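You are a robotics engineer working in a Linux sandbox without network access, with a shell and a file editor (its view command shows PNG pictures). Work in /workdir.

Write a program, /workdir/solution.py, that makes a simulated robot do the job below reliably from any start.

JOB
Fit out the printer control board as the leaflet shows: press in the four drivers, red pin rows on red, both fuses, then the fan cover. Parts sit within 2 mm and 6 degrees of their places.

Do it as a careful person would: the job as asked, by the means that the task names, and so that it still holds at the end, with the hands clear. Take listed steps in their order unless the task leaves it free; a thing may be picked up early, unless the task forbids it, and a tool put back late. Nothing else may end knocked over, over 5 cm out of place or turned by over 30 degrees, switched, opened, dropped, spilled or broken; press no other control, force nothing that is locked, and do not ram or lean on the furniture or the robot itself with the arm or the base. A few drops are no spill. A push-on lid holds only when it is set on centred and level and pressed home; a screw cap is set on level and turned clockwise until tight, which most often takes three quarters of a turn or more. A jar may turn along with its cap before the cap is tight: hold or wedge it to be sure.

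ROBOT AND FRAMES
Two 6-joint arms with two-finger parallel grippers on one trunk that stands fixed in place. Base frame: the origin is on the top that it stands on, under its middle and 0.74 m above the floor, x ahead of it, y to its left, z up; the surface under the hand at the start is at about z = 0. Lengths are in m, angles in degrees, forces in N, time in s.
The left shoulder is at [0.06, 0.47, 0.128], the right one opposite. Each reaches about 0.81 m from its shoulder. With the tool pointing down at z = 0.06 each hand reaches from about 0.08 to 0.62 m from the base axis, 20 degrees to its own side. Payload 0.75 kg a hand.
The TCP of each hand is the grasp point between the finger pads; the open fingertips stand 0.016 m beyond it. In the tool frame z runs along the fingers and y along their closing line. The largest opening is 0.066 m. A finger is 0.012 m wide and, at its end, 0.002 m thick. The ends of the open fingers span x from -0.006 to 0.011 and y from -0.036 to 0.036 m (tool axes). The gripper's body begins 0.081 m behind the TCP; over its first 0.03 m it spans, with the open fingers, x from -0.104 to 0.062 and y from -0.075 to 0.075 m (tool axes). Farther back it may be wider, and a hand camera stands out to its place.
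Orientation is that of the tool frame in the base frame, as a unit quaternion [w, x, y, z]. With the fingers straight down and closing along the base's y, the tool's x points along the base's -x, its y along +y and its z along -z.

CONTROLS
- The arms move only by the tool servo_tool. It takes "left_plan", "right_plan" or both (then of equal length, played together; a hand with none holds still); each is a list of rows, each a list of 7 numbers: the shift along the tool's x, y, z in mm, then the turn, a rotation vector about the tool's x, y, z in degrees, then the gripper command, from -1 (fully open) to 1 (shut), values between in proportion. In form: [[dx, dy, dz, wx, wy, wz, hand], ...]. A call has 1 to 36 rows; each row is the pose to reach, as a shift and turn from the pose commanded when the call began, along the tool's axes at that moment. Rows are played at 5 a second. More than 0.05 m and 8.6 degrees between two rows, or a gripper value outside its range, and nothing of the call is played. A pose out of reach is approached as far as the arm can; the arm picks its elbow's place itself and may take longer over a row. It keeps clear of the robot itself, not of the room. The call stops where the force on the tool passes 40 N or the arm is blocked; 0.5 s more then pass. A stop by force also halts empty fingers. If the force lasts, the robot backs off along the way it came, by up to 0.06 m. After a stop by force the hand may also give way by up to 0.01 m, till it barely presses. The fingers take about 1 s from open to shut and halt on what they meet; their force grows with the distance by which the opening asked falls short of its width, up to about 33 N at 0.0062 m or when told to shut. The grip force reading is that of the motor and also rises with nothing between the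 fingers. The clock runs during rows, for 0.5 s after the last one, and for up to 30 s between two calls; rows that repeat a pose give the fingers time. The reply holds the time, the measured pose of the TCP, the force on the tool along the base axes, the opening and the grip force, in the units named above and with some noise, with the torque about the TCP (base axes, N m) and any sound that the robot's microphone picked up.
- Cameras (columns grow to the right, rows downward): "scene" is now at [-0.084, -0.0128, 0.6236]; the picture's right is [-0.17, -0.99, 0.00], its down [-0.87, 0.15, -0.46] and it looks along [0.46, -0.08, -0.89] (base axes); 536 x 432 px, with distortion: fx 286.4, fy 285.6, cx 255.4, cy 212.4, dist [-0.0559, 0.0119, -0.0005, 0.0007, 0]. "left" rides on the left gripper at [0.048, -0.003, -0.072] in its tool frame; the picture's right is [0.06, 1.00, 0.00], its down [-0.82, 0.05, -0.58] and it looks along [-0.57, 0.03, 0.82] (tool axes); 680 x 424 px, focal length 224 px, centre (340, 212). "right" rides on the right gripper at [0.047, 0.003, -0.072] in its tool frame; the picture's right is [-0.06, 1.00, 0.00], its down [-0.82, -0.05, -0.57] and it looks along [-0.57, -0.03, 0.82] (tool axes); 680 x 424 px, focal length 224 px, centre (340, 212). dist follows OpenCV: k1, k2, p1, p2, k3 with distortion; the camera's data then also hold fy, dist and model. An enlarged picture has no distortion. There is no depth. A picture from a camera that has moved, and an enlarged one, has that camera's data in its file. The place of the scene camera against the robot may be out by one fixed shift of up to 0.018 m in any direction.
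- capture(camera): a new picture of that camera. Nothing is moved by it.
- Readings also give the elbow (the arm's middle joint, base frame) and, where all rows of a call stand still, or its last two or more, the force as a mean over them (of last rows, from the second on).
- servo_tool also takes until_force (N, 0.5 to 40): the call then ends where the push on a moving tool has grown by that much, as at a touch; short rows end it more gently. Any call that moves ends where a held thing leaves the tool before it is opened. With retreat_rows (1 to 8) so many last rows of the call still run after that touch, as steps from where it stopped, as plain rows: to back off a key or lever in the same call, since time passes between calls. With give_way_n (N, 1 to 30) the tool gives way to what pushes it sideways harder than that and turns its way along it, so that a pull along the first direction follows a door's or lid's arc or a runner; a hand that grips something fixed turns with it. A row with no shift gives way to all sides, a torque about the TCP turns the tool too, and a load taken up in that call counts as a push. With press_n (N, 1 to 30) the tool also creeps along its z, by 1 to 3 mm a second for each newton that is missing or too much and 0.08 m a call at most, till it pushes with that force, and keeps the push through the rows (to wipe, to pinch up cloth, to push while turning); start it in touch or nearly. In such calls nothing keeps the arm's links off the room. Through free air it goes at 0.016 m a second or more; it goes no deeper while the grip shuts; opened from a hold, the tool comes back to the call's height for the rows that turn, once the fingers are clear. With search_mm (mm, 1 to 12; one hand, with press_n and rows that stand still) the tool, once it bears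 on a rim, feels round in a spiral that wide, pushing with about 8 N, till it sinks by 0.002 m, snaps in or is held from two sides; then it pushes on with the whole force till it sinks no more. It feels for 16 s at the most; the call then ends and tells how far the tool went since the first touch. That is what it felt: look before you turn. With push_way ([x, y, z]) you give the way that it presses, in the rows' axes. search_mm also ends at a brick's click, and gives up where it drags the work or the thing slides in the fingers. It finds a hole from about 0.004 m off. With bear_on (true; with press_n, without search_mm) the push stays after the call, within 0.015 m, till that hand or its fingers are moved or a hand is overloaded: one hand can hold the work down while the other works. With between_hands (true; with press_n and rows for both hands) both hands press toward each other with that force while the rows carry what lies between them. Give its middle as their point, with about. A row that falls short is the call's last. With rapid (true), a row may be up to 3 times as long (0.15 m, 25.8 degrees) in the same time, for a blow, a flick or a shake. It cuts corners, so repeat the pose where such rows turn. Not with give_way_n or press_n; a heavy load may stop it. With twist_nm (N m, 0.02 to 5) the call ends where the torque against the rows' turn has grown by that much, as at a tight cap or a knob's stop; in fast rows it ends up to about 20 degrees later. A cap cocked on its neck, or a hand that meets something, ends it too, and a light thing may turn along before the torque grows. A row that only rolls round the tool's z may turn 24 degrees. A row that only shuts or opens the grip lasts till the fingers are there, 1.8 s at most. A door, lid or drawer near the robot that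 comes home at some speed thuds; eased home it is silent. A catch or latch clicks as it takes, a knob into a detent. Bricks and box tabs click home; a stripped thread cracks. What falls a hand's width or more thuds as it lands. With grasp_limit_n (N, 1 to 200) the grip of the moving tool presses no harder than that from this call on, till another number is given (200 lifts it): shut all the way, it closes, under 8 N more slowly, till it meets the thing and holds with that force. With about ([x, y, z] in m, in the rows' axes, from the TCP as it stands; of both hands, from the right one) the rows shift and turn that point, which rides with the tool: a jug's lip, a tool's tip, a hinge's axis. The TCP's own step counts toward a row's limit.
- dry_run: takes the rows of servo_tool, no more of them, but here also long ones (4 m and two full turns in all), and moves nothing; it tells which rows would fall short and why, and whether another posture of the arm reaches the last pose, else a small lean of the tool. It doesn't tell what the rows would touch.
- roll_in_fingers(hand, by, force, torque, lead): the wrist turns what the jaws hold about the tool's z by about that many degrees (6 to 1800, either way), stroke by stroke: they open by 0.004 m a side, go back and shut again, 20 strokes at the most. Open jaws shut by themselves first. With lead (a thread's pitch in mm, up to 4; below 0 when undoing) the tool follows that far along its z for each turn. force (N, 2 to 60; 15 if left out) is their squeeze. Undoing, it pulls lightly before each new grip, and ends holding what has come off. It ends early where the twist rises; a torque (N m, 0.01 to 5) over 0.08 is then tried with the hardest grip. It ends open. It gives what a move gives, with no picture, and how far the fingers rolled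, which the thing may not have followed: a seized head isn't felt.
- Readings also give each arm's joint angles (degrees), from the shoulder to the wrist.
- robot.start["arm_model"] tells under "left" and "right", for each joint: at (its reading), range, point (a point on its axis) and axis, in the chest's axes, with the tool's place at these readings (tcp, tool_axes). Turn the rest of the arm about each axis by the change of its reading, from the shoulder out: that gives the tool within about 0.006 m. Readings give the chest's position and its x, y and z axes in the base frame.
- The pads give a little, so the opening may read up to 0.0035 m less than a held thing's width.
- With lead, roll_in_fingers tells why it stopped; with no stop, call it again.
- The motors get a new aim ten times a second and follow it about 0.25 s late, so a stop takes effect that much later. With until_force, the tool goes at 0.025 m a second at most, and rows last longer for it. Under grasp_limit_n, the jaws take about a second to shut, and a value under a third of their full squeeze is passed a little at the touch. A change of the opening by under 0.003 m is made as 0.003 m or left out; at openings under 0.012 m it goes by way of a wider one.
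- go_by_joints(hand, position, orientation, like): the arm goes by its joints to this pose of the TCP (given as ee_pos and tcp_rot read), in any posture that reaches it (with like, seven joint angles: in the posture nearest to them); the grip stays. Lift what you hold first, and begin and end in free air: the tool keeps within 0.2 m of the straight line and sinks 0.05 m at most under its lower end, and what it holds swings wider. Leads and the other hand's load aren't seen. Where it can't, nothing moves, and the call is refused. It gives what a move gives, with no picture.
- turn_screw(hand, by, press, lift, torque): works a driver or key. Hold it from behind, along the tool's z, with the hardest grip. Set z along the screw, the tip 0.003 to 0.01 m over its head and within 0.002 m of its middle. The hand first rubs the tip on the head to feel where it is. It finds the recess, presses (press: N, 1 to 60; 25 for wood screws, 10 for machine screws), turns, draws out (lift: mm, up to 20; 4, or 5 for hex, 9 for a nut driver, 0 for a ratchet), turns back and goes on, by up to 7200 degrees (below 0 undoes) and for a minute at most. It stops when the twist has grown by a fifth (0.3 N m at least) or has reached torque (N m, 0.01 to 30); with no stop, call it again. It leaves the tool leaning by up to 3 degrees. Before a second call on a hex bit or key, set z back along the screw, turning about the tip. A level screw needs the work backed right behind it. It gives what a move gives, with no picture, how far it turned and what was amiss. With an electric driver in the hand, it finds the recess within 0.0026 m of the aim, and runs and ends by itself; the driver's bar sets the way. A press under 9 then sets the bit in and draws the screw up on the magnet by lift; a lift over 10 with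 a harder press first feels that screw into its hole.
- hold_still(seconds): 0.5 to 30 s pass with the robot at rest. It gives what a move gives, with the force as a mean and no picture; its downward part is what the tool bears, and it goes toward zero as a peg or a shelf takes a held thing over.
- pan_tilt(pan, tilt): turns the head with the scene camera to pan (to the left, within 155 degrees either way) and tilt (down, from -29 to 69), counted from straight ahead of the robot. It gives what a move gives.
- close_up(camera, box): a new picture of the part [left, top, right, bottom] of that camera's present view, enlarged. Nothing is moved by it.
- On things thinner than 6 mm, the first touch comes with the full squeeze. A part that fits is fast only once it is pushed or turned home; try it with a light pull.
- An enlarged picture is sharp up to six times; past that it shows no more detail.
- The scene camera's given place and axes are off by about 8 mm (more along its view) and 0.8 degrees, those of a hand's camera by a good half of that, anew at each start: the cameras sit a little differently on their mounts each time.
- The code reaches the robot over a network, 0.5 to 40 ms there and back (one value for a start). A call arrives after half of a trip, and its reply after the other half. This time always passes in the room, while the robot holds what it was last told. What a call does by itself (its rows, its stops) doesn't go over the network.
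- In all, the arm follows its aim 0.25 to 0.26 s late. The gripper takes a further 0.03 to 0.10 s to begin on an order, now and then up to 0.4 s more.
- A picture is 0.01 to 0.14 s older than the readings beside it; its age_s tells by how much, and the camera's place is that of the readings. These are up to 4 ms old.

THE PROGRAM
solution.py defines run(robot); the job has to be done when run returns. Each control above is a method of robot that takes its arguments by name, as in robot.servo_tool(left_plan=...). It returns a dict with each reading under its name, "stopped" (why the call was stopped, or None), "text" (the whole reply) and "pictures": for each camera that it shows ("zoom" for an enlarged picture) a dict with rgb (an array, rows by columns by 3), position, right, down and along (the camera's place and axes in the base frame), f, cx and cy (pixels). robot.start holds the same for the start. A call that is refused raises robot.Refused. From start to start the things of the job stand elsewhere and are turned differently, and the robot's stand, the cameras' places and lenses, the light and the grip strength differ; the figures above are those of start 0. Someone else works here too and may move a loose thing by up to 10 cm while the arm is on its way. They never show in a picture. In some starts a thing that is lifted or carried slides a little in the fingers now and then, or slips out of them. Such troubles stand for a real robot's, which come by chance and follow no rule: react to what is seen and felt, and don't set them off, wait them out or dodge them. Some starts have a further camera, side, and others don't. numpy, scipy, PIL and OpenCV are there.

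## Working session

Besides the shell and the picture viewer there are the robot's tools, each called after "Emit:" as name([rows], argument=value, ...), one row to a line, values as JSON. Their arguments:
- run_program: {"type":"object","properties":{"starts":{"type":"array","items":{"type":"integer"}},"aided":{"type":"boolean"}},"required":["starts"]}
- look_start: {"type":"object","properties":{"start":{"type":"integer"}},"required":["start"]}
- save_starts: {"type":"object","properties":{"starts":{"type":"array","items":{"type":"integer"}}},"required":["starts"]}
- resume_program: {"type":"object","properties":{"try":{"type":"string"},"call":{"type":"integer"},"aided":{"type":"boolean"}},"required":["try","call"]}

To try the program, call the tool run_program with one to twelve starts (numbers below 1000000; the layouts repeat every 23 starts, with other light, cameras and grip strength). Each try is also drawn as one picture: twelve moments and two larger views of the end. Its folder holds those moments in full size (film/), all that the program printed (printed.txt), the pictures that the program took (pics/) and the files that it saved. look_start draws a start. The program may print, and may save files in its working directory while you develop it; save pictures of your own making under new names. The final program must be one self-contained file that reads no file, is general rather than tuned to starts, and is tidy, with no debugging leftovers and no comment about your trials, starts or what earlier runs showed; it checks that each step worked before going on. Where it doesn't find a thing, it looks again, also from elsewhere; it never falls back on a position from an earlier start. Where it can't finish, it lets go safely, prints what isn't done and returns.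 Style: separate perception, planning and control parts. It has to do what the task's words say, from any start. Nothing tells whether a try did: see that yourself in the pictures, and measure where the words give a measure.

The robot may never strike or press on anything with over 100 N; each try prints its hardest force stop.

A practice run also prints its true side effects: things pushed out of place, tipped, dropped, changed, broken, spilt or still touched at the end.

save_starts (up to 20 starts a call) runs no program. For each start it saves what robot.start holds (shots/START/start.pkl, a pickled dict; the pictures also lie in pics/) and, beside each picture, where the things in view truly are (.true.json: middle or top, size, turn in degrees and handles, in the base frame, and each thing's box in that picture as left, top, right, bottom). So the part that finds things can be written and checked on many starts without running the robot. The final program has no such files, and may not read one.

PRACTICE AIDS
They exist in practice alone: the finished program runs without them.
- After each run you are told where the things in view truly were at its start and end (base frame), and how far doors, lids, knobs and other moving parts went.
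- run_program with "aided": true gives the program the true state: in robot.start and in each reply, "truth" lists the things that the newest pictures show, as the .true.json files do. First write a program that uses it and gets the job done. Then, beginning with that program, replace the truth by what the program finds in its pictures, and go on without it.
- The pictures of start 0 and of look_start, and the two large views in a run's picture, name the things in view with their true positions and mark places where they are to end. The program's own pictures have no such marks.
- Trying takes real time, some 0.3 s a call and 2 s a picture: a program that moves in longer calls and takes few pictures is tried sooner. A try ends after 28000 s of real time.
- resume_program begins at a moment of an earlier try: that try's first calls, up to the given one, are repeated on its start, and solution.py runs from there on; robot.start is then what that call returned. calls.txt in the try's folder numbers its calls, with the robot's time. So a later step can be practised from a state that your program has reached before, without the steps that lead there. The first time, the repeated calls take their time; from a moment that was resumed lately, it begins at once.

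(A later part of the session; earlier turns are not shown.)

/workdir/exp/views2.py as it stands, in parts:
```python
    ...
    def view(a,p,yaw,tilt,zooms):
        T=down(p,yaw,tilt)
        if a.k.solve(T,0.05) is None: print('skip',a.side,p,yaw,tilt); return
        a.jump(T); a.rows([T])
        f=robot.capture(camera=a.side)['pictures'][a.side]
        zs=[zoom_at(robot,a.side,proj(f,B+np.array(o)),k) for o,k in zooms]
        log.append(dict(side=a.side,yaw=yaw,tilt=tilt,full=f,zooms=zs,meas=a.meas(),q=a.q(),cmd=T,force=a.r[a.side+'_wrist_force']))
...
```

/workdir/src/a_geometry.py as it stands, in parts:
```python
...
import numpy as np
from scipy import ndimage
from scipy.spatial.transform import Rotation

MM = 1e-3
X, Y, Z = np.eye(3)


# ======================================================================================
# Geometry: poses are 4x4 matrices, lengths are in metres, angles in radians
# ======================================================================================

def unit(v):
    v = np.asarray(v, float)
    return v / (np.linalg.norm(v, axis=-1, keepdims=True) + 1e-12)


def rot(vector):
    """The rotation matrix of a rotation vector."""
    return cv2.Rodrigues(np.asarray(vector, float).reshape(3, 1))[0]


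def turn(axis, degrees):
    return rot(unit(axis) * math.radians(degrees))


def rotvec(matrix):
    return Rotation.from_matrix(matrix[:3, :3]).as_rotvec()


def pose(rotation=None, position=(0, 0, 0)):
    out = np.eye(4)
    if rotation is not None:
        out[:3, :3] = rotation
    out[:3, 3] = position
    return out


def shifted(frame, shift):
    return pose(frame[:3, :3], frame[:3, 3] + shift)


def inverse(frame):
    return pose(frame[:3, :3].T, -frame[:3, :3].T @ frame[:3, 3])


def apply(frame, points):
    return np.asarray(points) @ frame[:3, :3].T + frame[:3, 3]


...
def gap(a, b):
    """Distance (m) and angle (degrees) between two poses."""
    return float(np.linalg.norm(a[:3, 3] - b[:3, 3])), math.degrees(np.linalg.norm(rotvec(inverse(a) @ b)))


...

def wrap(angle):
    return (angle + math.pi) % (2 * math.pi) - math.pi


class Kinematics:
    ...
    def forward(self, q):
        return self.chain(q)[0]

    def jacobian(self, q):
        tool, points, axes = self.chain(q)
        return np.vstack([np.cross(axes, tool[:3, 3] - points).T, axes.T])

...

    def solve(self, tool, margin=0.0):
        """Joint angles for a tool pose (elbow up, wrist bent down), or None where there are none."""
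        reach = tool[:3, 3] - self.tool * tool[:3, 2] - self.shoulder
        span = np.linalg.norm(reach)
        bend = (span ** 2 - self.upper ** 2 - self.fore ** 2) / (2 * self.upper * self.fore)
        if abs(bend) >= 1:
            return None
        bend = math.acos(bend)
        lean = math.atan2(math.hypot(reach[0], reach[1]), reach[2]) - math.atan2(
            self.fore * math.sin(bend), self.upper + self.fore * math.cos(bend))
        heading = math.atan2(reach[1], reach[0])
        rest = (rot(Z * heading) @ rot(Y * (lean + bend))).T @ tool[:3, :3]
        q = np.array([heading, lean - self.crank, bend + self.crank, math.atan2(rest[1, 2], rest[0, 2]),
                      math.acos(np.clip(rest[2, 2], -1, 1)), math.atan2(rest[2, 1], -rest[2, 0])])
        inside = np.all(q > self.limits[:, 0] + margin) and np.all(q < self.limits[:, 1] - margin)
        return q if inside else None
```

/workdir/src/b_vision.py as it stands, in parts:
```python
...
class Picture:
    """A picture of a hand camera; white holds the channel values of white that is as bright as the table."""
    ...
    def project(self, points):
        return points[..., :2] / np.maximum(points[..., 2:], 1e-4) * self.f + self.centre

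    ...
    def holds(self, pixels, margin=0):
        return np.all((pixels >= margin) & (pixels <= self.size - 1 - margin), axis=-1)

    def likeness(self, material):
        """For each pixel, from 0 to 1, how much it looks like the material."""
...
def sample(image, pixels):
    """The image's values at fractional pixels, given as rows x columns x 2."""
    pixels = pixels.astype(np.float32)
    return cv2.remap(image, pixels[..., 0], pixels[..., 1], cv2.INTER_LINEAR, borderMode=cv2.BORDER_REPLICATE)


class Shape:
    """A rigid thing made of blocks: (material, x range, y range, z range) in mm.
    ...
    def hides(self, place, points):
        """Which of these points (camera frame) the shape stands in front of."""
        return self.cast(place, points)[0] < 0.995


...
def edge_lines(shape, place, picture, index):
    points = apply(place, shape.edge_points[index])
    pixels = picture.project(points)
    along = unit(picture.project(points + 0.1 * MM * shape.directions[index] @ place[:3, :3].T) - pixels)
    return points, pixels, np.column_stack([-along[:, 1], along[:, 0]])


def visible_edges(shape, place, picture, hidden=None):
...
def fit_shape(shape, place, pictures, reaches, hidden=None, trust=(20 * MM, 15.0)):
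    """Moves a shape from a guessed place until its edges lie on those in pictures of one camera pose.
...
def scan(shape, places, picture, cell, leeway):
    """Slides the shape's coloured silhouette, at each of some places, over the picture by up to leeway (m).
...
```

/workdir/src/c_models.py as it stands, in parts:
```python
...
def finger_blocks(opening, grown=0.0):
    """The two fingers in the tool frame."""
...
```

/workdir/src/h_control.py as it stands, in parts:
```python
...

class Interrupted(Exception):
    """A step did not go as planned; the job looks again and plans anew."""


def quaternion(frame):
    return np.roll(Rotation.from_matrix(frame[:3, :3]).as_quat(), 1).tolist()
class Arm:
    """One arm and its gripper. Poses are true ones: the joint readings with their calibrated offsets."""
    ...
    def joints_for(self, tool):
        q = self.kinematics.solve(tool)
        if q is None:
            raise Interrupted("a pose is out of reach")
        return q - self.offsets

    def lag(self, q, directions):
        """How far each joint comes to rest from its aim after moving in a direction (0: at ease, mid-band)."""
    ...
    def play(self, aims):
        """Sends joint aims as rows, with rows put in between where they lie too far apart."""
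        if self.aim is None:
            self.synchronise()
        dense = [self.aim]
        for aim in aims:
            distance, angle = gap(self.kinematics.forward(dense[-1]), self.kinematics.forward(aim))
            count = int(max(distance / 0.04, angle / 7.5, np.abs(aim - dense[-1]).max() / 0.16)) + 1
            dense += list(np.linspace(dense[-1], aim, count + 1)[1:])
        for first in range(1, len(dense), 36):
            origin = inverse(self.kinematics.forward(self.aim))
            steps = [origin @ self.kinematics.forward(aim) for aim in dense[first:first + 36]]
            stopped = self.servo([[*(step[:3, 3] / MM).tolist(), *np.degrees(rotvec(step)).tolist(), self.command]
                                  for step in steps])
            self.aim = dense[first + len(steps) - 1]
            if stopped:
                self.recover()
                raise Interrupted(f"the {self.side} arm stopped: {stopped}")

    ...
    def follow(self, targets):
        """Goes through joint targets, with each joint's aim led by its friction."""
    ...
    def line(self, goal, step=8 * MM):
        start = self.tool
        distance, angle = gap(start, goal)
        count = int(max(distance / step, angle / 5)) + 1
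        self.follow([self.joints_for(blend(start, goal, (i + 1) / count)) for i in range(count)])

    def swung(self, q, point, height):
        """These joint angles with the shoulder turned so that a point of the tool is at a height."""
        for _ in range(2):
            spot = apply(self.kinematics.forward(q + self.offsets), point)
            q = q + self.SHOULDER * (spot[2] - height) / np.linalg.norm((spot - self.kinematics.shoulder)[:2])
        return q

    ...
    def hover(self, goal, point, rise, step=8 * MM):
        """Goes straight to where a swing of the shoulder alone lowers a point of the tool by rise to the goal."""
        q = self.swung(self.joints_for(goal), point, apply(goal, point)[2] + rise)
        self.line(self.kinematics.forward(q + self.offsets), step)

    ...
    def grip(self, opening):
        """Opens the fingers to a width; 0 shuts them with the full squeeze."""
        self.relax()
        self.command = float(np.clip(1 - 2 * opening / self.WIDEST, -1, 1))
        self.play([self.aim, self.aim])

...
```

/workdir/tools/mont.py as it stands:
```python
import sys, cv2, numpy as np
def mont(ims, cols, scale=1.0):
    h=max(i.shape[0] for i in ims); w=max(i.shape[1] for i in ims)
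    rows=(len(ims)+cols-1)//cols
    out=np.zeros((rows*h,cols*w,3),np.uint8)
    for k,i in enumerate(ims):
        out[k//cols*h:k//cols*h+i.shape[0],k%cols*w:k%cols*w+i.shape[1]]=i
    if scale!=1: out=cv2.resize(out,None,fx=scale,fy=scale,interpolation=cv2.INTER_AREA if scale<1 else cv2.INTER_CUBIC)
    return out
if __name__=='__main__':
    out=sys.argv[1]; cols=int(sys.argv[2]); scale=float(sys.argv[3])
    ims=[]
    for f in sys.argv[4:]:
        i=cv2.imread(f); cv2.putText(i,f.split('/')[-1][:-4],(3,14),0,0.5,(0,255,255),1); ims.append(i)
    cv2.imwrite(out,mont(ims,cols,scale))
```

View /workdir/v/a.png

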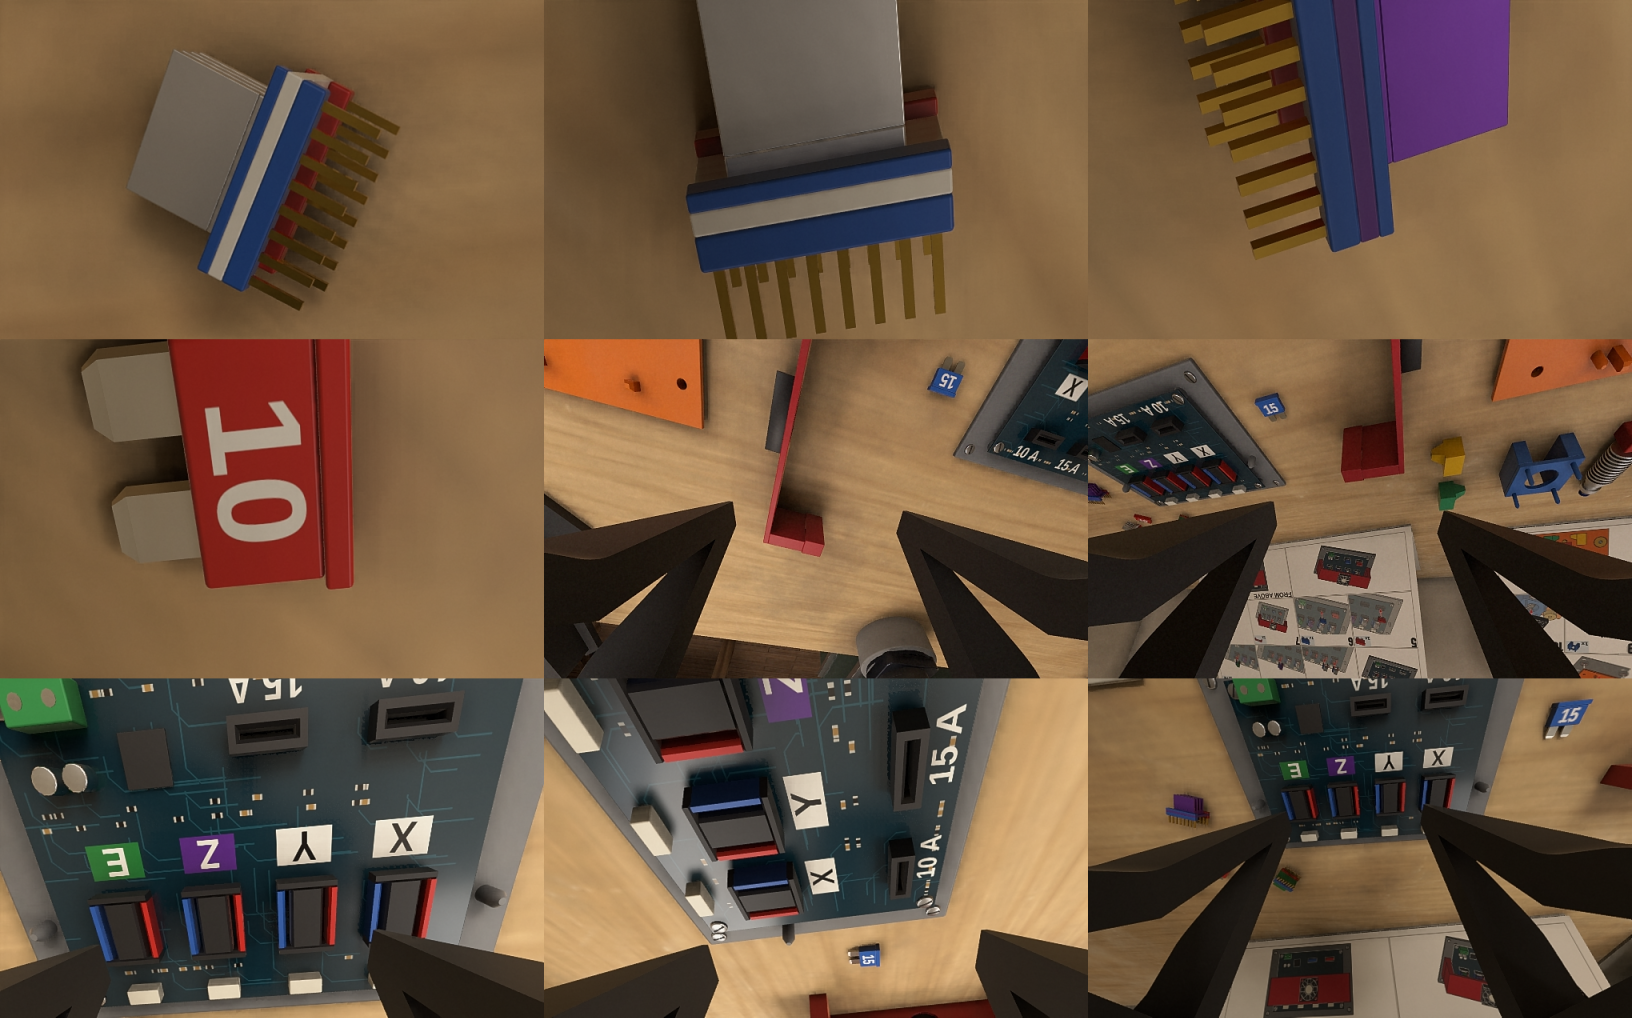

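```bash
cd /workdir && python3 - <<'E'
import re
s=open('src/a_geometry.py').read()
i=s.index('    def solve(self, tool, margin=0.0):')
s=s[:i]+'''    def solve(self, tools):
        """Joint angles (elbow up, wrist bent) for one tool pose or many, and the room left to the nearest limit."""
        reach = tools[..., :3, 3] - self.tool * tools[..., :3, 2] - self.shoulder
        bend = np.arccos(np.clip((np.sum(reach ** 2, -1) - self.upper ** 2 - self.fore ** 2)
                                 / (2 * self.upper * self.fore), -1, 1))
        lean = np.arctan2(np.hypot(reach[..., 0], reach[..., 1]), reach[..., 2]) - np.arctan2(
            self.fore * np.sin(bend), self.upper + self.fore * np.cos(bend))
        heading = np.arctan2(reach[..., 1], reach[..., 0])
        c, s, down, up = np.cos(heading), np.sin(heading), np.sin(lean + bend), np.cos(lean + bend)
        fore = np.stack([c * up, s * up, -down, -s, c, 0 * c, c * down, s * down, up], -1)
        rest = fore.reshape(c.shape + (3, 3)) @ tools[..., :3, :3]
        pitch = np.arccos(np.clip(rest[..., 2, 2], -1, 1))
        q = np.stack([heading, lean - self.crank, bend + self.crank, np.arctan2(rest[..., 1, 2], rest[..., 0, 2]),
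                      pitch, np.arctan2(rest[..., 2, 1], -rest[..., 2, 0])], -1)
        room = np.minimum(q - self.limits[:, 0], self.limits[:, 1] - q).min(-1)
        return q, np.minimum(room, np.minimum(bend - 0.3, pitch - 0.15))
'''
s=s.replace('''def wrap(angle):
    return (angle + math.pi) % (2 * math.pi) - math.pi
''','''def pointing_down(position, yaw=0.0, tilt=0.0):
    """A tool pose. At yaw 0 the hand camera is toward the robot; a positive tilt lowers the camera's side."""
    return pose(turn(Z, yaw) @ np.diag([-1.0, 1.0, -1.0]) @ turn(Y, -tilt), position)
''')
open('src/a_geometry.py','w').write(s)

s=open('src/h_control.py').read()
s=s.replace('''        q = self.kinematics.solve(tool)
        if q is None:
            raise Interrupted("a pose is out of reach")
''','''        q, room = self.kinematics.solve(tool)
        if room < -0.04:
            raise Interrupted("a pose is out of reach")
''')
s=s.replace('''        dense = [self.aim]
        for aim in aims:
            distance, angle = gap(self.kinematics.forward(dense[-1]), self.kinematics.forward(aim))
            count = int(max(distance / 0.04, angle / 7.5, np.abs(aim - dense[-1]).max() / 0.16)) + 1
            dense += list(np.linspace(dense[-1], aim, count + 1)[1:])
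''','''        dense = [self.aim]
        for aim in aims:
            speeds = [self.kinematics.jacobian(q) @ (aim - dense[-1]) for q in np.linspace(dense[-1], aim, 5)]
            distance, angle = np.linalg.norm(np.reshape(speeds, (5, 2, 3)), axis=2).max(0)
            count = int(max(distance / 0.04, angle / 0.13, np.abs(aim - dense[-1]).max() / 0.16)) + 1
            dense += list(np.linspace(dense[-1], aim, count + 1)[1:])
''')
s=s.replace('''class Interrupted(Exception):
    """A step did not go as planned; the job looks again and plans anew."""


''','')
open('src/h_control.py','w').write(s)
s=open('src/a_geometry.py').read()
s=s.replace('''X, Y, Z = np.eye(3)
''','''X, Y, Z = np.eye(3)


class Interrupted(Exception):
    """A step did not go as planned; the job looks again and plans anew."""
''').replace('from scipy import ndimage\n','from scipy import ndimage\nfrom scipy.optimize import least_squares\n')
open('src/a_geometry.py','w').write(s)
E
cat > src/d_cameras.py <<'E'


# ======================================================================================
# Perception: the hand cameras, the board, and calibration of the arms against it
# ======================================================================================

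def camera_pose(data):
    axes = np.column_stack([data["right"], data["down"], data["along"]])
    return pose(Rotation.from_matrix(axes).as_matrix(), data["position"])


def table_white(rgb):
    """White as bright as the table, from a picture in which the table is the commonest bright colour."""
    colours = rgb[:260:3, ::3].reshape(-1, 3).astype(np.float32) + 1
    colours = colours[colours.sum(1) > 0.5 * np.median(colours.sum(1))]
    tints = np.log(colours[:, ::2] / colours[:, 1:2])
    distances = np.linalg.norm(tints - np.log(TABLE_TINT[::2] / TABLE_TINT[1]), axis=1)
    chosen = distances < 0.3
    for _ in range(5):
        chosen = np.linalg.norm(tints - np.median(tints[chosen] if chosen.any() else tints, 0), axis=1) < 0.12
    return np.median(colours[chosen], 0) / TABLE_TINT


class Eye:
    """The camera on one hand. mount is its calibrated pose in the tool frame."""

    def __init__(self, robot, arm):
        self.robot, self.arm = robot, arm
        self.read_mount = inverse(arm.read_tool) @ camera_pose(robot.start["pictures"][arm.side])
        self.mount = self.read_mount
        self.white = None

    def look(self, held=None):
        """A view from where the hand is; held is the shape in the fingers with its pose in the tool frame."""
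        data = self.robot.capture(camera=self.arm.side)["pictures"][self.arm.side]
        if self.white is None:
            self.white = table_white(data["rgb"])
        return View(self, data, held)

    def joints(self, data):
        return self.arm.kinematics.solve(camera_pose(data) @ inverse(self.read_mount))[0]

    def aimed_at(self, point, distance, yaw, tilt):
        """The tool pose from which a point is seen at a distance, above the fingertips."""
        tool = pointing_down(point, yaw, tilt)
        return shifted(tool, -tool[:3, :3] @ (self.read_mount[:3, 3] + distance * unit([-0.2, 0, 1])))


class View:
    """A picture from one posture of an arm. While the arm stays there, parts of it can be enlarged."""

    def __init__(self, eye, data, held):
        self.eye, self.picture, self.q = eye, Picture(data, eye.white), eye.joints(data)
        self.screens = [(Shape(finger_blocks(eye.arm.opening, 1.2), 20), np.eye(4))] + ([held] if held else [])

    @property
    def tool(self):
        return self.eye.arm.kinematics.forward(self.q + self.eye.arm.offsets)

    @property
    def camera(self):
        return self.tool @ self.eye.mount

    def hidden(self, points):
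        """Which of these points (camera frame) the fingers or what they hold stand in front of."""
        return np.any([shape.hides(inverse(self.eye.mount) @ place, points) for shape, place in self.screens], axis=0)

    def pixels(self, points):
        """Where points of the base frame lie in the picture, and which of them it shows."""
        local = apply(inverse(self.camera), np.reshape(points, (-1, 3)))
        pixels = self.picture.project(local)
        shown = self.picture.holds(pixels) & (local[:, 2] > 0.01)
        shown[shown] = ~self.hidden(local[shown])
        return pixels.reshape(np.shape(points)[:-1] + (2,)), shown.reshape(np.shape(points)[:-1])

    def on_plane(self, pixels, height):
        """The points of a level plane that are seen at these pixels."""
        rays = self.picture.rays(pixels) @ self.camera[:3, :3].T
        return self.camera[:3, 3] + rays * (height - self.camera[2, 3]) / np.minimum(rays[..., 2:], -1e-3)

    def enlarge(self, points, border=0.0):
        """A close-up that takes in these points of the base frame, with a border (m) around them."""
        local = apply(inverse(self.camera), np.reshape(points, (-1, 3)))
        pixels = np.clip(self.picture.project(local), 0, self.picture.size)
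        extent = np.ptp(pixels, axis=0) + 2 * border * self.picture.f / max(local[:, 2].mean(), 0.03)
        size = self.picture.size * np.clip(np.max(extent / self.picture.size), 1 / 6, 0.95)
        corner = np.clip((pixels.min(0) + pixels.max(0) - size) / 2, 0, self.picture.size - size)
        box = np.round(np.concatenate([corner, corner + size])).astype(int).tolist()
        data = self.eye.robot.close_up(camera=self.eye.arm.side, box=box)["pictures"]["zoom"]
        self.q = self.eye.joints(data)
        return Picture(data, self.eye.white)

    def fit(self, shape, place, pictures, reaches, trust=(20 * MM, 15.0)):
        """Fits a shape from a guessed pose in the base frame; reaches are in mm."""
        return fit_shape(shape, inverse(self.camera) @ place, pictures, np.array(reaches) * MM, self.hidden, trust)


def sight_fingers(view):
    """The tool's pose in the camera's frame, from the open fingers seen against the table."""
    opening = view.eye.arm.opening
    shape, guess = Shape(finger_blocks(opening), 1.0), inverse(view.eye.mount)
    fits = [fit_shape(shape, shifted(guess, np.array([x, y, 0]) * MM), [view.picture],
                      np.array([5, 4, 3, 2, 1.5, 1]) * MM, trust=(8 * MM, 1.0))
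            for x in (-4, 0, 4) for y in (-4, 0, 4)]
    best = max(fits, key=lambda fit: fit.quality * fit.count)
    tips = [apply(view.camera @ best.place, [4 * MM, side * (opening / 2 + 6 * MM), 6 * MM]) for side in (-1, 1)]
    pictures = [view.picture] + [view.enlarge(tip, 12 * MM) for tip in tips]
    return shape, fit_shape(shape, best.place, pictures, np.array([1, 0.8, 0.5, 0.3]) * MM, trust=(8 * MM, 1.0))


def search_board(view):
    """Guesses of the board's pose from a view of the table, the likeliest first."""
    cell = 5 * MM
    grid = np.stack(np.meshgrid(np.arange(0.05, 0.6, cell), np.arange(-0.45, 0.45, cell), [0.01], indexing="ij"), -1)
    pixels, shown = view.pixels(grid[:, :, 0])
    darkness = view.picture.likeness("dark") + 0.5 * view.picture.likeness("blue") - view.picture.likeness("table")
    table = sample(view.picture.likeness("table"), pixels) * shown
    score = ndimage.uniform_filter(sample(darkness, pixels) * shown, 19) + 1.5 * ndimage.uniform_filter(table, 55)
    peaks = np.argwhere(score == ndimage.maximum_filter(score, 19))
    guesses = []
    for row, column in sorted(peaks, key=lambda peak: -score[tuple(peak)])[:3]:
        places = [inverse(view.camera) @ pose(turn(Z, yaw), grid[row, column, 0] * [1, 1, 0]) for yaw in range(0, 360, 10)]
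        guesses += scan(BOARD, places, view.picture, 2.5 * MM, 40 * MM)[:2]
    return [view.camera @ place for _, place in sorted(guesses, key=lambda guess: -guess[0])]


def sight_board(view, guesses, leeway):
    """The best fit of the board near some guessed poses, or None."""
    picture = view.enlarge(apply(guesses[0], BOARD.corners), leeway) if len(guesses) == 1 else view.picture
    fits = []
    for guess in guesses:
        places = [inverse(view.camera) @ guess @ pose(turn(Z, yaw)) for yaw in (-4, 0, 4)]
        for _, place in scan(BOARD, places, picture, 2 * MM, leeway)[:2]:
            fits.append(view.fit(BOARD, view.camera @ place, [picture], (8, 6, 4, 3, 2, 1.5, 1), (40 * MM, 8.0)))
    best = max(fits, key=lambda fit: fit.quality * fit.count, default=None)
    if best is None or best.quality < 0.5 or best.count < 120:
        return None
    return view.fit(BOARD, view.camera @ best.place, [picture], (1, 0.6, 0.5))


class Calibration:
    """Finds the joints' offsets, the cameras' mounts and the board's pose that explain all sightings."""

    def __init__(self, eyes):
        self.eyes = eyes
        self.sightings = []
        self.board = None
        self.values = np.zeros(3 + 12 * len(eyes))

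    def add(self, eye, q, shape, fit):
        """A sighting of the board from joint angles q, or of the fingers if q is None."""
        floor = np.array([0.3 * MM] * 3 + [0.0015] * 3) * (1 if q is not None else 0.4)
        spread = np.linalg.inv(fit.information + np.eye(6)) + np.diag(floor ** 2)
        self.sightings.append((eye, q, shape.middle, fit.place, np.linalg.cholesky(np.linalg.inv(spread)).T))
        if q is not None and self.board is None:
            board = eye.arm.kinematics.forward(q) @ eye.mount @ fit.place
            self.values[:3] = board[0, 3], board[1, 3], math.atan2(board[1, 0], board[0, 0])
        self.misses(least_squares(self.misses, self.values, x_scale=0.01, loss="soft_l1", f_scale=2.0, max_nfev=12).x)

    def misses(self, values):
        """Adopts the values and tells how badly they fit."""
        self.values = values
        misses = []
        for eye, own in zip(self.eyes, values[3:].reshape(-1, 12)):
            eye.arm.offsets, eye.mount = own[:6], eye.read_mount @ pose(rot(own[6:9]), own[9:])
            misses.append(own / ([0.05] * 6 + [0.009] * 3 + [5 * MM] * 3))
        for eye, q, middle, place, weights in self.sightings:
            expected = inverse(eye.mount)
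            if q is not None:
                self.board = pose(rot(Z * values[2]), [values[0], values[1], 0])
                expected = expected @ inverse(eye.arm.kinematics.forward(q + eye.arm.offsets)) @ self.board
            misses.append(weights @ np.concatenate([apply(place, middle) - apply(expected, middle),
                                                    rotvec(place @ inverse(expected))]))
        return np.concatenate(misses)
E
cat > exp/common.py <<'E'


import pickle, time
np.set_printoptions(precision=2,suppress=True,linewidth=200)
down=pointing_down
def draw(shape,place,pic,im=None,col=(0,255,0),hidden=None):
    if im is None: im=np.clip(pic.rgb[:,:,::-1]*170,0,255).astype(np.uint8).copy()
    e=visible_edges(shape,place,pic,hidden)
    if len(e.index):
        _,px,n=edge_lines(shape,place,pic,e.index)
        for p,nn in zip(px,n):
            t=np.array([nn[1],-nn[0]])*2
            cv2.line(im,tuple(((p-t)*16).astype(int)),tuple(((p+t)*16).astype(int)),col,1,cv2.LINE_AA,4)
    return im
def label(im,text):
    cv2.putText(im,text,(3,18),0,0.55,(0,255,255),2); return im
E
cat > tools/lib.py <<'E'
import os,sys,glob,pickle
sys.path.insert(0,'/workdir/tools')
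from mont import mont
for _f in sorted(glob.glob('/workdir/src/[a-y]_*.py')): exec(compile(open(_f).read(),_f,'exec'),globals())
exec(open('/workdir/exp/common.py').read(),globals())
E
cat > exp/calib.py <<'E'
def go(a,T): a.follow([a.joints_for(T)])
def setup(robot,sides=('right','left'),save=False):
    A={s:Arm(robot,s) for s in('right','left')}; E={s:Eye(robot,A[s]) for s in A}; C=Calibration(list(E.values()))
    for a in A.values(): go(a,down([0.25,a.outward*0.38,0.25]))
    for s in sides:
        a,e=A[s],E[s]; o=a.outward; t0=time.process_time()
        go(a,down([0.27,o*0.16,0.2],-o*90)); v=e.look()
        if C.board is None: g=search_board(v); print('guess',[(x[:2,3].round(3),round(math.degrees(math.atan2(x[1,0],x[0,0])))) for x in g])
        else: g=[C.board]
        f=sight_board(v,g,40*MM); print(s,'white',e.white,f and (round(f.quality,2),f.count))
        if save: cv2.imwrite(f'o_{s}.png',draw(BOARD,f.place if f else inverse(v.camera)@g[0],v.picture))
        C.add(e,v.q,BOARD,f)
        go(a,down([0.27,o*0.16,0.14],o*30,-15)); v=e.look()
        sh,f=sight_fingers(v); print(' fingers',round(f.quality,2),f.count,(inverse(f.place)[:3,3]-e.read_mount[:3,3])*1000,np.degrees(rotvec(f.place@e.read_mount)))
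        if save: cv2.imwrite(f'f_{s}.png',draw(sh,f.place,v.picture))
        C.add(e,None,sh,f)
        for yaw,tilt in ((90,0),(90,35),(135,-25),(180,-35),(45,10),(0,25),(-45,-30),(-90,-40)):
            T=e.aimed_at(C.board[:3,3],0.22,-o*yaw,tilt)
            if a.kinematics.solve(T)[1]<0.05: print('skip',yaw,tilt); continue
            go(a,T); v=e.look(); f=sight_board(v,[C.board],25*MM)
            if f is None: print('  none',yaw,tilt); continue
            print('  ',yaw,tilt,round(f.quality,2),f.count,(apply(v.camera@f.place,BOARD.middle)-apply(C.board,BOARD.middle))*1000,round(gap(v.camera@f.place,C.board)[1],2))
            C.add(e,v.q,BOARD,f)
        print(' off',np.degrees(a.offsets),'mount',(e.mount[:3,3]-e.read_mount[:3,3])*1000,'board',C.values[:2]*1000,np.degrees(C.values[2]).round(2),'rms',C.misses(C.values)[24:].std().round(2),'cpu',round(time.process_time()-t0,1))
        go(a,down([0.25,o*0.38,0.25]))
    return A,E,C
E
cat > exp/e1.py <<'E'
def run(robot):
    setup(robot,save=True)
E
cat > build.sh <<'E'
#!/bin/bash
cd /workdir
if [ $# -eq 0 ]; then cat src/[a-y]_*.py > solution.py; else cat src/[a-y]_*.py exp/common.py "$@" > solution.py; fi
python3 -m py_compile solution.py && wc -l solution.py
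E
chmod +x build.sh; ./build.sh exp/calib.py exp/e1.py
```

```text
913 solution.py
```

Emit:
run_program(starts=[0,10])

```text
start 0: the program crashed; ended at 10 s after 6 calls; force stops 0; side effects: none; picture: runs/019_start0/film.png
truly, at the start (base frame, m): white motor driver middle [0.406, -0.221, 0.008], turned -156.0 degrees; white motor driver middle [0.138, -0.162, 0.008], turned -119.0 degrees; purple motor driver middle [0.329, -0.172, 0.008], turned 161.0 degrees; green motor driver middle [0.407, -0.117, 0.008], turned -51.0 degrees; red blade fuse middle [0.395, -0.186, 0.002], turned -135.0 degrees; blue blade fuse middle [0.292, 0.098, 0.002], turned -90.0 degrees; fan cover middle [0.246, 0.178, 0.024], turned 178.0 degrees; control board leaflet middle [0.598, -0.006, 0.133], turned -86.0 degrees; yellow air duct middle [0.364, 0.231, 0.011], turned -90.0 degrees; green air duct middle [0.42, 0.241, 0.011], turned -90.0 degrees; fuse holder middle [0.235, -0.198, 0.006], turned -90.0 degrees; fan shroud middle [0.39, 0.31, 0.023], turned -90.0 degrees; carriage front plate middle [0.27, 0.325, 0.014], turned -90.0 degrees; hot end middle [0.403, 0.375, 0.011], turned -90.0 degrees
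truly, at the end (base frame, m): white motor driver middle [0.406, -0.221, 0.008], turned -156.0 degrees; white motor driver middle [0.138, -0.162, 0.008], turned -119.0 degrees; purple motor driver middle [0.329, -0.172, 0.008], turned 161.0 degrees; green motor driver middle [0.407, -0.117, 0.008], turned -51.0 degrees; red blade fuse middle [0.395, -0.186, 0.002], turned -135.0 degrees; blue blade fuse middle [0.292, 0.098, 0.002], turned -90.0 degrees; fan cover middle [0.246, 0.178, 0.024], turned 178.0 degrees; fuse holder middle [0.235, -0.198, 0.006], turned -90.0 degrees; carriage front plate middle [0.27, 0.325, 0.014], turned -90.0 degrees; wheel spacer middle [0.217, 0.449, 0.005], turned 90.0 degrees; wheel spacer middle [0.217, 0.493, 0.005], turned 90.0 degrees; fan shroud middle [0.39, 0.31, 0.023], turned -90.0 degrees; hot end middle [0.403, 0.375, 0.011], turned -90.0 degrees; carriage back plate middle [0.31, 0.515, 0.027], turned -90.0 degrees; wheel spacer middle [0.217, 0.537, 0.005], turned 90.0 degrees; hot end clamp middle [0.425, 0.44, 0.013], turned -90.0 degrees
guess [(array([ 0.32, -0.03]), 0), (array([ 0.32, -0.03]), 180), (array([ 0.63, -0.1 ]), -40), (array([ 0.63, -0.11]), -80), (array([0.06, 0.41]), -100), (array([0.06, 0.41]), 80)]
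right white [165.   156.63 145.  ] None
Traceback (most recent call last):
  File "solution.py", line 913, in run
    setup(robot,save=True)
    ~~~~~^^^^^^^^^^^^^^^^^
  File "solution.py", line 897, in setup
    C.add(e,v.q,BOARD,f)
    ~~~~~^^^^^^^^^^^^^^^
  File "solution.py", line 653, in add
    spread = np.linalg.inv(fit.information + np.eye(6)) + np.diag(floor ** 2)
                           ^^^^^^^^^^^^^^^
AttributeError: 'NoneType' object has no attribute 'information'

start 10: the program crashed; ended at 10 s after 6 calls; force stops 0; side effects: none; picture: runs/019_start10/film.png
truly, at the start (base frame, m): white motor driver middle [0.442, -0.047, 0.008], turned -154.0 degrees; white motor driver middle [0.091, -0.104, 0.008], turned -89.0 degrees; purple motor driver middle [0.432, -0.178, 0.008], turned -142.0 degrees; green motor driver middle [0.423, -0.251, 0.008], turned 101.0 degrees; red blade fuse middle [0.342, -0.147, 0.002], turned -28.0 degrees; blue blade fuse middle [0.265, -0.317, 0.002], turned 152.0 degrees; fan cover middle [0.248, 0.071, 0.029], turned 48.0 degrees; yellow air duct middle [0.364, 0.231, 0.011], turned -90.0 degrees; fuse holder middle [0.235, -0.198, 0.006], turned -90.0 degrees; green air duct middle [0.42, 0.241, 0.011], turned -90.0 degrees; control board leaflet middle [0.598, -0.04, 0.133], turned -88.0 degrees; fan shroud middle [0.39, 0.31, 0.023], turned -90.0 degrees; carriage front plate middle [0.27, 0.325, 0.014], turned -90.0 degrees; hot end middle [0.403, 0.375, 0.011], turned -90.0 degrees; hot end clamp middle [0.425, 0.44, 0.013], turned -90.0 degrees
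truly, at the end (base frame, m): white motor driver middle [0.442, -0.047, 0.008], turned -154.0 degrees; white motor driver middle [0.091, -0.104, 0.008], turned -89.0 degrees; purple motor driver middle [0.432, -0.178, 0.008], turned -142.0 degrees; green motor driver middle [0.423, -0.251, 0.008], turned 101.0 degrees; red blade fuse middle [0.342, -0.147, 0.002], turned -28.0 degrees; blue blade fuse middle [0.265, -0.317, 0.002], turned 152.0 degrees; fan cover middle [0.248, 0.071, 0.029], turned 48.0 degrees; fuse holder middle [0.235, -0.198, 0.006], turned -90.0 degrees; carriage front plate middle [0.27, 0.325, 0.014], turned -90.0 degrees; wheel spacer middle [0.217, 0.449, 0.005], turned 90.0 degrees; wheel spacer middle [0.217, 0.493, 0.005], turned 90.0 degrees; fan shroud middle [0.39, 0.31, 0.023], turned -90.0 degrees; hot end middle [0.403, 0.375, 0.011], turned -90.0 degrees; carriage back plate middle [0.31, 0.515, 0.027], turned -90.0 degrees; wheel spacer middle [0.217, 0.537, 0.005], turned 90.0 degrees; hot end clamp middle [0.425, 0.44, 0.013], turned -90.0 degrees
guess [(array([0.09, 0.43]), 0), (array([0.1 , 0.43]), -20), (array([ 0.31, -0.04]), 0), (array([ 0.26, -0.04]), -110), (array([0.36, 0.43]), -110), (array([0.36, 0.45]), 160)]
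right white [159.   166.27 175.  ] None
Traceback (most recent call last):
  File "solution.py", line 913, in run
    setup(robot,save=True)
    ~~~~~^^^^^^^^^^^^^^^^^
  File "solution.py", line 897, in setup
    C.add(e,v.q,BOARD,f)
    ~~~~~^^^^^^^^^^^^^^^
  File "solution.py", line 653, in add
    spread = np.linalg.inv(fit.information + np.eye(6)) + np.diag(floor ** 2)
                           ^^^^^^^^^^^^^^^
AttributeError: 'NoneType' object has no attribute 'information'
```

```bash
cd /workdir && ls runs/019_start0 runs/019_start0/pics; cat runs/019_start0/pics/001*.json; cat runs/019_start0/calls.txt | cut -c1-200; python3 tools/mont.py v/a.png 2 1 runs/019_start0/o_right.png runs/019_start10/o_right.png
```

```text
runs/019_start0:
calls.txt
film
film.png
o_right.png
pics
printed.txt
solution.py

runs/019_start0/pics:
000_left.json
000_left.png
000_right.json
000_right.png
000_scene.json
000_scene.png
007_right.json
007_right.png
1 0.7 s go_by_joints
2 2.6 s servo_tool
3 3.4 s go_by_joints
4 6.5 s servo_tool
5 10.0 s servo_tool
6 10.0 s capturecat: 'runs/019_start0/pics/001*.json': No such file or directory
```

View /workdir/v/a.png

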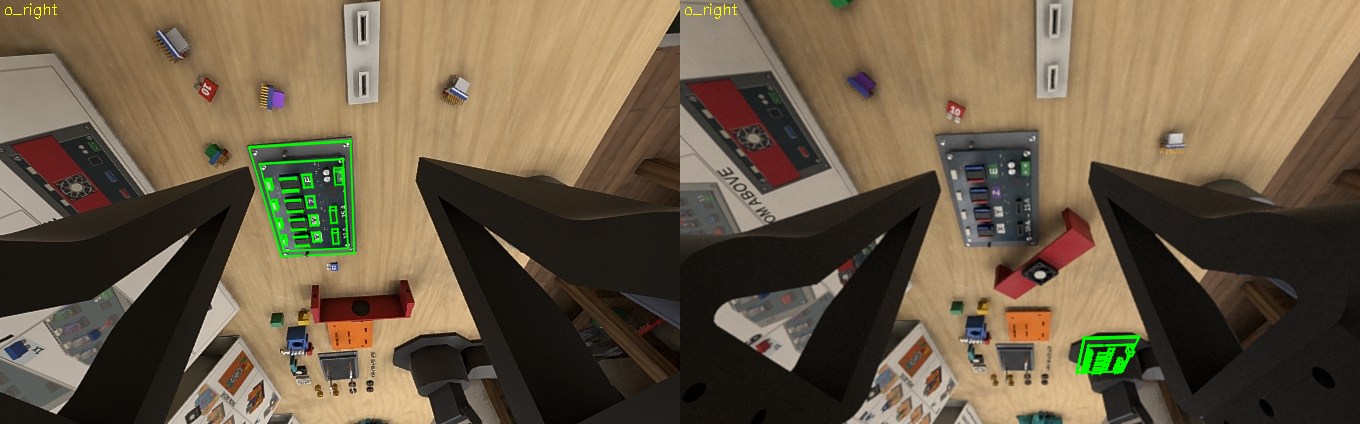

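```bash
cd /workdir && cat runs/019_start0/pics/007_right.json; cat runs/010_start0/pics/*zoom*.json 2>/dev/null | head -c 600; ls runs/009_start0/pics | head -12
```

```text
{"position": [0.2683, -0.2072, 0.2703], "right": [-0.9982, 0.0601, 0.0004], "down": [0.0495, 0.8181, 0.573], "along": [0.0342, 0.5719, -0.8195], "f": 224.4, "cx": 340.0, "cy": 212.0, "age_s": 0.025}{"position": [0.2817, -0.0303, 0.1452], "right": [0.0625, 0.9979, -0.0175], "down": [0.8215, -0.0415, 0.5686], "along": [0.5666, -0.0498, -0.8224], "f": 448.8, "cx": 308.0, "cy": 424.0, "age_s": 0.044}{"position": [0.2817, -0.0303, 0.1452], "right": [0.0625, 0.9979, -0.0175], "down": [0.8215, -0.0415, 0.5686], "along": [0.5666, -0.0498, -0.8224], "f": 670.0, "cx": 95.2, "cy": 435.9, "age_s": 0.02}{"position": [0.2817, -0.0303, 0.1452], "right": [0.0625, 0.9979, -0.0174], "down": [0.8215, -0.0415, 0.5686], "along": [0.5666, -0.0498, -0.8224], "f": 672.2, "cx": 479.3, "cy": 414.2, "age_s": 0.03}000_left.json
000_left.png
000_right.json
000_right.png
000_scene.json
000_scene.png
004_right.json
004_right.png
005_zoom.json
005_zoom.png
009_right.json
009_right.png
```

```bash
cd /workdir && python3 - <<'E'
s=open('src/d_cameras.py').read()
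i=s.index('def search_board(view):'); j=s.index('class Calibration:')
s=s[:i]+'''def sight_board(view, guess, leeway, yaws=(-4, 0, 4)):
    """The fit of the board within leeway (m) of a guessed pose, turned by any of these yaws; or None."""
    picture = view.enlarge(apply(guess, BOARD.corners), leeway)
    places = [inverse(view.camera) @ guess @ pose(turn(Z, yaw)) for yaw in yaws]
    fits = [view.fit(BOARD, view.camera @ place, [picture], (8, 6, 4, 3, 2, 1.5, 1), (40 * MM, 8.0))
            for _, place in scan(BOARD, places, picture, 2 * MM, leeway)[:2 + len(yaws) // 12]]
    best = max(fits, key=lambda fit: fit.quality * fit.count, default=None)
    if best is None or best.quality < 0.5 or best.count < 120:
        return None
    return view.fit(BOARD, view.camera @ best.place, [picture], (1, 0.6, 0.5))


def search_board(view):
    """Looks for the board at the dark patches of the table. Returns its fit or None."""
    cell = 5 * MM
    grid = np.stack(np.meshgrid(np.arange(0.1, 0.55, cell), np.arange(-0.35, 0.35, cell), [0.0], indexing="ij"), -1)
    pixels, shown = view.pixels(grid[:, :, 0])
    dark, blue, table = (sample(view.picture.likeness(name), pixels) * shown for name in ("dark", "blue", "table"))
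    score = ndimage.uniform_filter(dark + 0.5 * blue - 2 * table, 19) + 1.5 * ndimage.uniform_filter(table, 55)
    peaks = np.argwhere(score == ndimage.maximum_filter(score, 19))
    for peak in sorted(peaks, key=lambda peak: -score[tuple(peak)])[:3]:
        fit = sight_board(view, pose(None, grid[tuple(peak)][0]), 45 * MM, range(0, 360, 10))
        if fit:
            return fit
    return None


'''+s[j:]
open('src/d_cameras.py','w').write(s)
s=open('exp/calib.py').read()
s=s.replace('''go(a,down([0.27,o*0.16,0.2],-o*90)); v=e.look()
        if C.board is None: g=search_board(v); print('guess',[(x[:2,3].round(3),round(math.degrees(math.atan2(x[1,0],x[0,0])))) for x in g])
        else: g=[C.board]
        f=sight_board(v,g,40*MM); print(s,'white',e.white,f and (round(f.quality,2),f.count))
        if save: cv2.imwrite(f'o_{s}.png',draw(BOARD,f.place if f else inverse(v.camera)@g[0],v.picture))
''','''go(a,down([0.29,o*0.02,0.2],-o*90)); v=e.look()
        f=search_board(v) if C.board is None else sight_board(v,C.board,45*MM); print(s,'white',e.white,f and (round(f.quality,2),f.count))
        if save: cv2.imwrite(f'o_{s}.png',draw(BOARD,f.place,v.picture))
''').replace('sight_board(v,[C.board]','sight_board(v,C.board')
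open('exp/calib.py','w').write(s)
E
./build.sh exp/calib.py exp/e1.py
```

```text
908 solution.py
```

Emit:
run_program(starts=[10])

```text
start 10: the program ran to its end; ended at 81 s after 59 calls; force stops 0; side effects: none; picture: runs/020_start10/film.png
truly, at the start (base frame, m): white motor driver middle [0.442, -0.047, 0.008], turned -154.0 degrees; white motor driver middle [0.091, -0.104, 0.008], turned -89.0 degrees; purple motor driver middle [0.432, -0.178, 0.008], turned -142.0 degrees; green motor driver middle [0.423, -0.251, 0.008], turned 101.0 degrees; red blade fuse middle [0.342, -0.147, 0.002], turned -28.0 degrees; blue blade fuse middle [0.265, -0.317, 0.002], turned 152.0 degrees; fan cover middle [0.248, 0.071, 0.029], turned 48.0 degrees; yellow air duct middle [0.364, 0.231, 0.011], turned -90.0 degrees; fuse holder middle [0.235, -0.198, 0.006], turned -90.0 degrees; green air duct middle [0.42, 0.241, 0.011], turned -90.0 degrees; control board leaflet middle [0.598, -0.04, 0.133], turned -88.0 degrees; fan shroud middle [0.39, 0.31, 0.023], turned -90.0 degrees; carriage front plate middle [0.27, 0.325, 0.014], turned -90.0 degrees; hot end middle [0.403, 0.375, 0.011], turned -90.0 degrees; hot end clamp middle [0.425, 0.44, 0.013], turned -90.0 degrees
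truly, at the end (base frame, m): white motor driver middle [0.442, -0.047, 0.008], turned -154.0 degrees; white motor driver middle [0.091, -0.104, 0.008], turned -89.0 degrees; purple motor driver middle [0.432, -0.178, 0.008], turned -142.0 degrees; green motor driver middle [0.423, -0.251, 0.008], turned 101.0 degrees; red blade fuse middle [0.342, -0.147, 0.002], turned -28.0 degrees; blue blade fuse middle [0.265, -0.317, 0.002], turned 152.0 degrees; fan cover middle [0.248, 0.071, 0.029], turned 48.0 degrees; carriage front plate middle [0.27, 0.325, 0.014], turned -90.0 degrees; wheel spacer middle [0.217, 0.449, 0.005], turned 90.0 degrees; wheel spacer middle [0.217, 0.493, 0.005], turned 90.0 degrees; carriage back plate middle [0.31, 0.515, 0.027], turned -90.0 degrees; hot end middle [0.403, 0.375, 0.011], turned -90.0 degrees; fan shroud middle [0.39, 0.31, 0.023], turned -90.0 degrees; wheel spacer middle [0.217, 0.537, 0.005], turned 90.0 degrees; hot end clamp middle [0.425, 0.44, 0.013], turned -90.0 degrees; yellow air duct middle [0.364, 0.231, 0.011], turned -90.0 degrees
right white [161.   168.67 178.33] (0.67, 501)
 fingers 0.69 253 [-0.11  1.57 -1.4 ] [-0.32 -0.48 -0.27]
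   90 0 0.68 544 [ 0.56 -0.72 -0.07] 0.13
   90 35 0.69 546 [ 0.75 -2.43 -0.86] 0.72
skip 135 -25
   180 -35 0.71 612 [0.08 0.4  0.64] 0.37
   45 10 0.61 492 [-0.57 -0.16 -0.32] 0.02
   0 25 0.67 596 [-0.08  0.3   0.51] 0.13
   -45 -30 0.64 534 [-0.21 -0.03  0.38] 0.6
   -90 -40 0.66 568 [0.46 0.34 0.57] 0.52
 off [ 0.    0.25 -0.22 -0.13 -1.61 -0.77] mount [ 0.27  2.43 -0.92] board [316.31 -29.85] -0.35 rms 0.73 cpu 2.8
left white [172.   183.13 193.33] (0.7, 562)
 fingers 0.57 213 [-0.1  -0.07  1.83] [-0.29  0.66 -0.12]
skip 90 0
   90 35 0.66 479 [-6.21 -5.49 -1.56] 1.25
skip 135 -25
   180 -35 0.66 566 [4.11 0.65 1.27] 0.91
   45 10 0.73 554 [-0.11  1.71 -0.18] 0.37
   0 25 0.6 519 [0.22 1.23 0.31] 0.67
   -45 -30 0.64 497 [-1.09 -0.18 -0.25] 1.06
   -90 -40 0.71 527 [-0.67 -0.55  0.39] 1.37
 off [ 1.17 -0.29  0.67 -1.65 -0.86  2.88] mount [ 0.25 -0.76  1.12] board [316.15 -30.25] 0.27 rms 1.17 cpu 3.1
```

```bash
cd /workdir && ls runs/020_start10/pics | grep png | head -12; python3 tools/mont.py v/a.png 2 1 runs/020_start10/f_right.png runs/020_start10/f_left.png $(ls runs/020_start10/pics/*zoom.png | sed -n '2,3p')
```

```text
000_left.png
000_right.png
000_scene.png
007_right.png
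008_zoom.png
011_right.png
012_zoom.png
013_zoom.png
015_right.png
016_zoom.png
019_right.png
020_zoom.png
```

View /workdir/v/a.png

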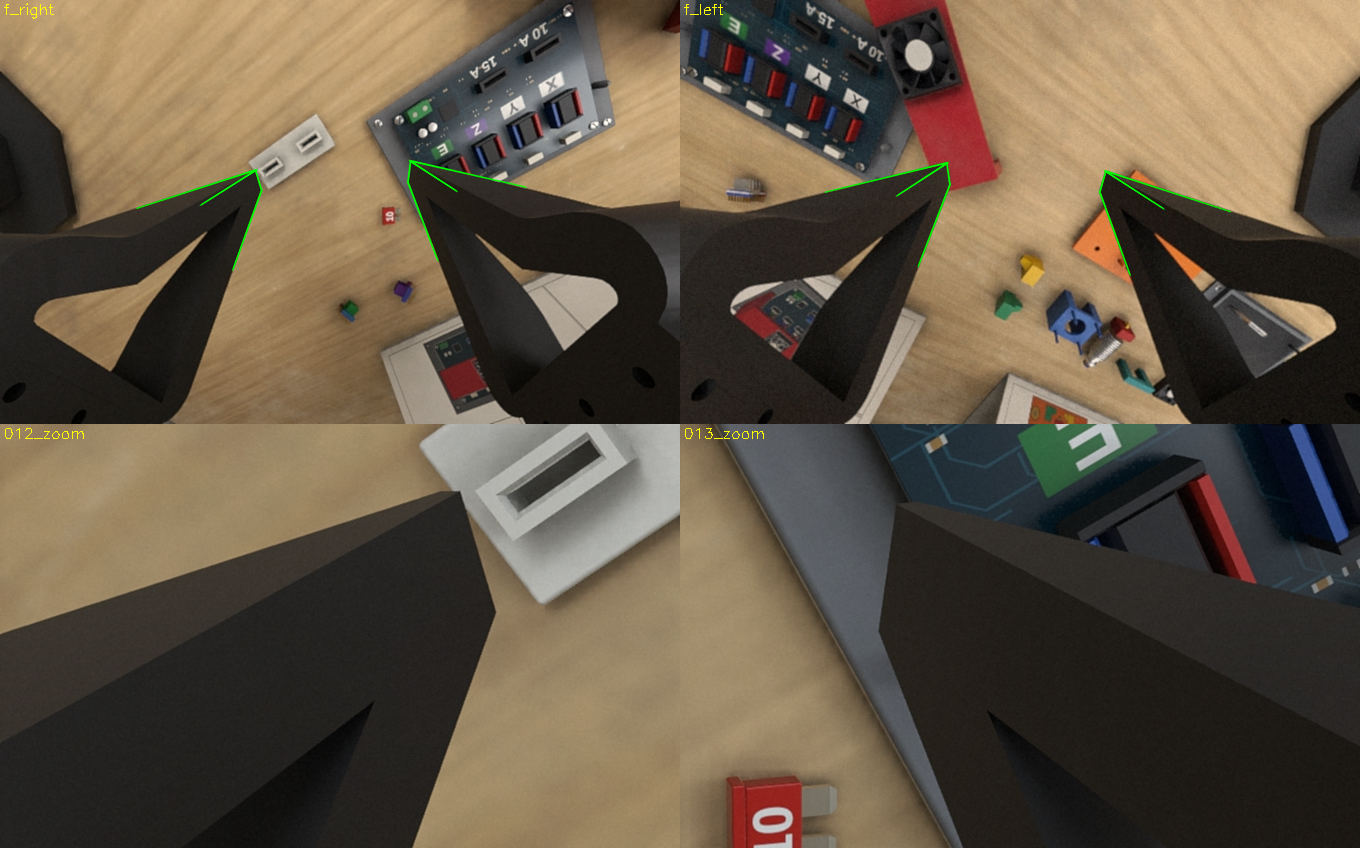

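```bash
cd /workdir && python3 - <<'E'
s=open('exp/calib.py').read()
s=s.replace("go(a,down([0.27,o*0.16,0.14],o*30,-15)); v=e.look()","go(a,down([0.2,o*0.3,0.10] if o<0 else [0.14,0.2,0.10],-o*60,-15)); v=e.look()")
open('exp/calib.py','w').write(s)
E
cat > exp/e2.py <<'E'
def run(robot):
    A,E,C=setup(robot,('right',))
    a=A['right']
    tips=np.array([[x,y,16] for x in(-0.5,9.35) for y in (-10,10)])*MM
    go(a,down([0.24,-0.31,0.08],90)); a.grip(0.02)
    for yaw,tilt in ((90,0),(90,20),(90,45),(-90,-20),(-90,-40),(0,0),(0,45),(0,-20),(0,-40)):
        T=down([0.24,-0.31,0.0],yaw,tilt); low=tips[np.argmin(apply(T,tips)[:,2])]*[1,0,1]
        T=shifted(T,-Z*apply(T,low)[2])
        go(a,shifted(T,Z*0.06)); a.hover(T,low,8*MM); out=[]
        q0=a.q
        for h in (6,4,2,0,-2,-4,-7,-10):
            t=a.swung(q0,low,h*MM); a.play([t-a.lag(t,a.SHOULDER)])
            out.append(f'{apply(a.tool,tips)[:,2].min()*1000:.1f}({a.force[2]:.0f})')
        print(yaw,tilt,' '.join(out))
        a.line(shifted(T,Z*0.06))
E
./build.sh exp/calib.py exp/e2.py
```

```text
921 solution.py
```

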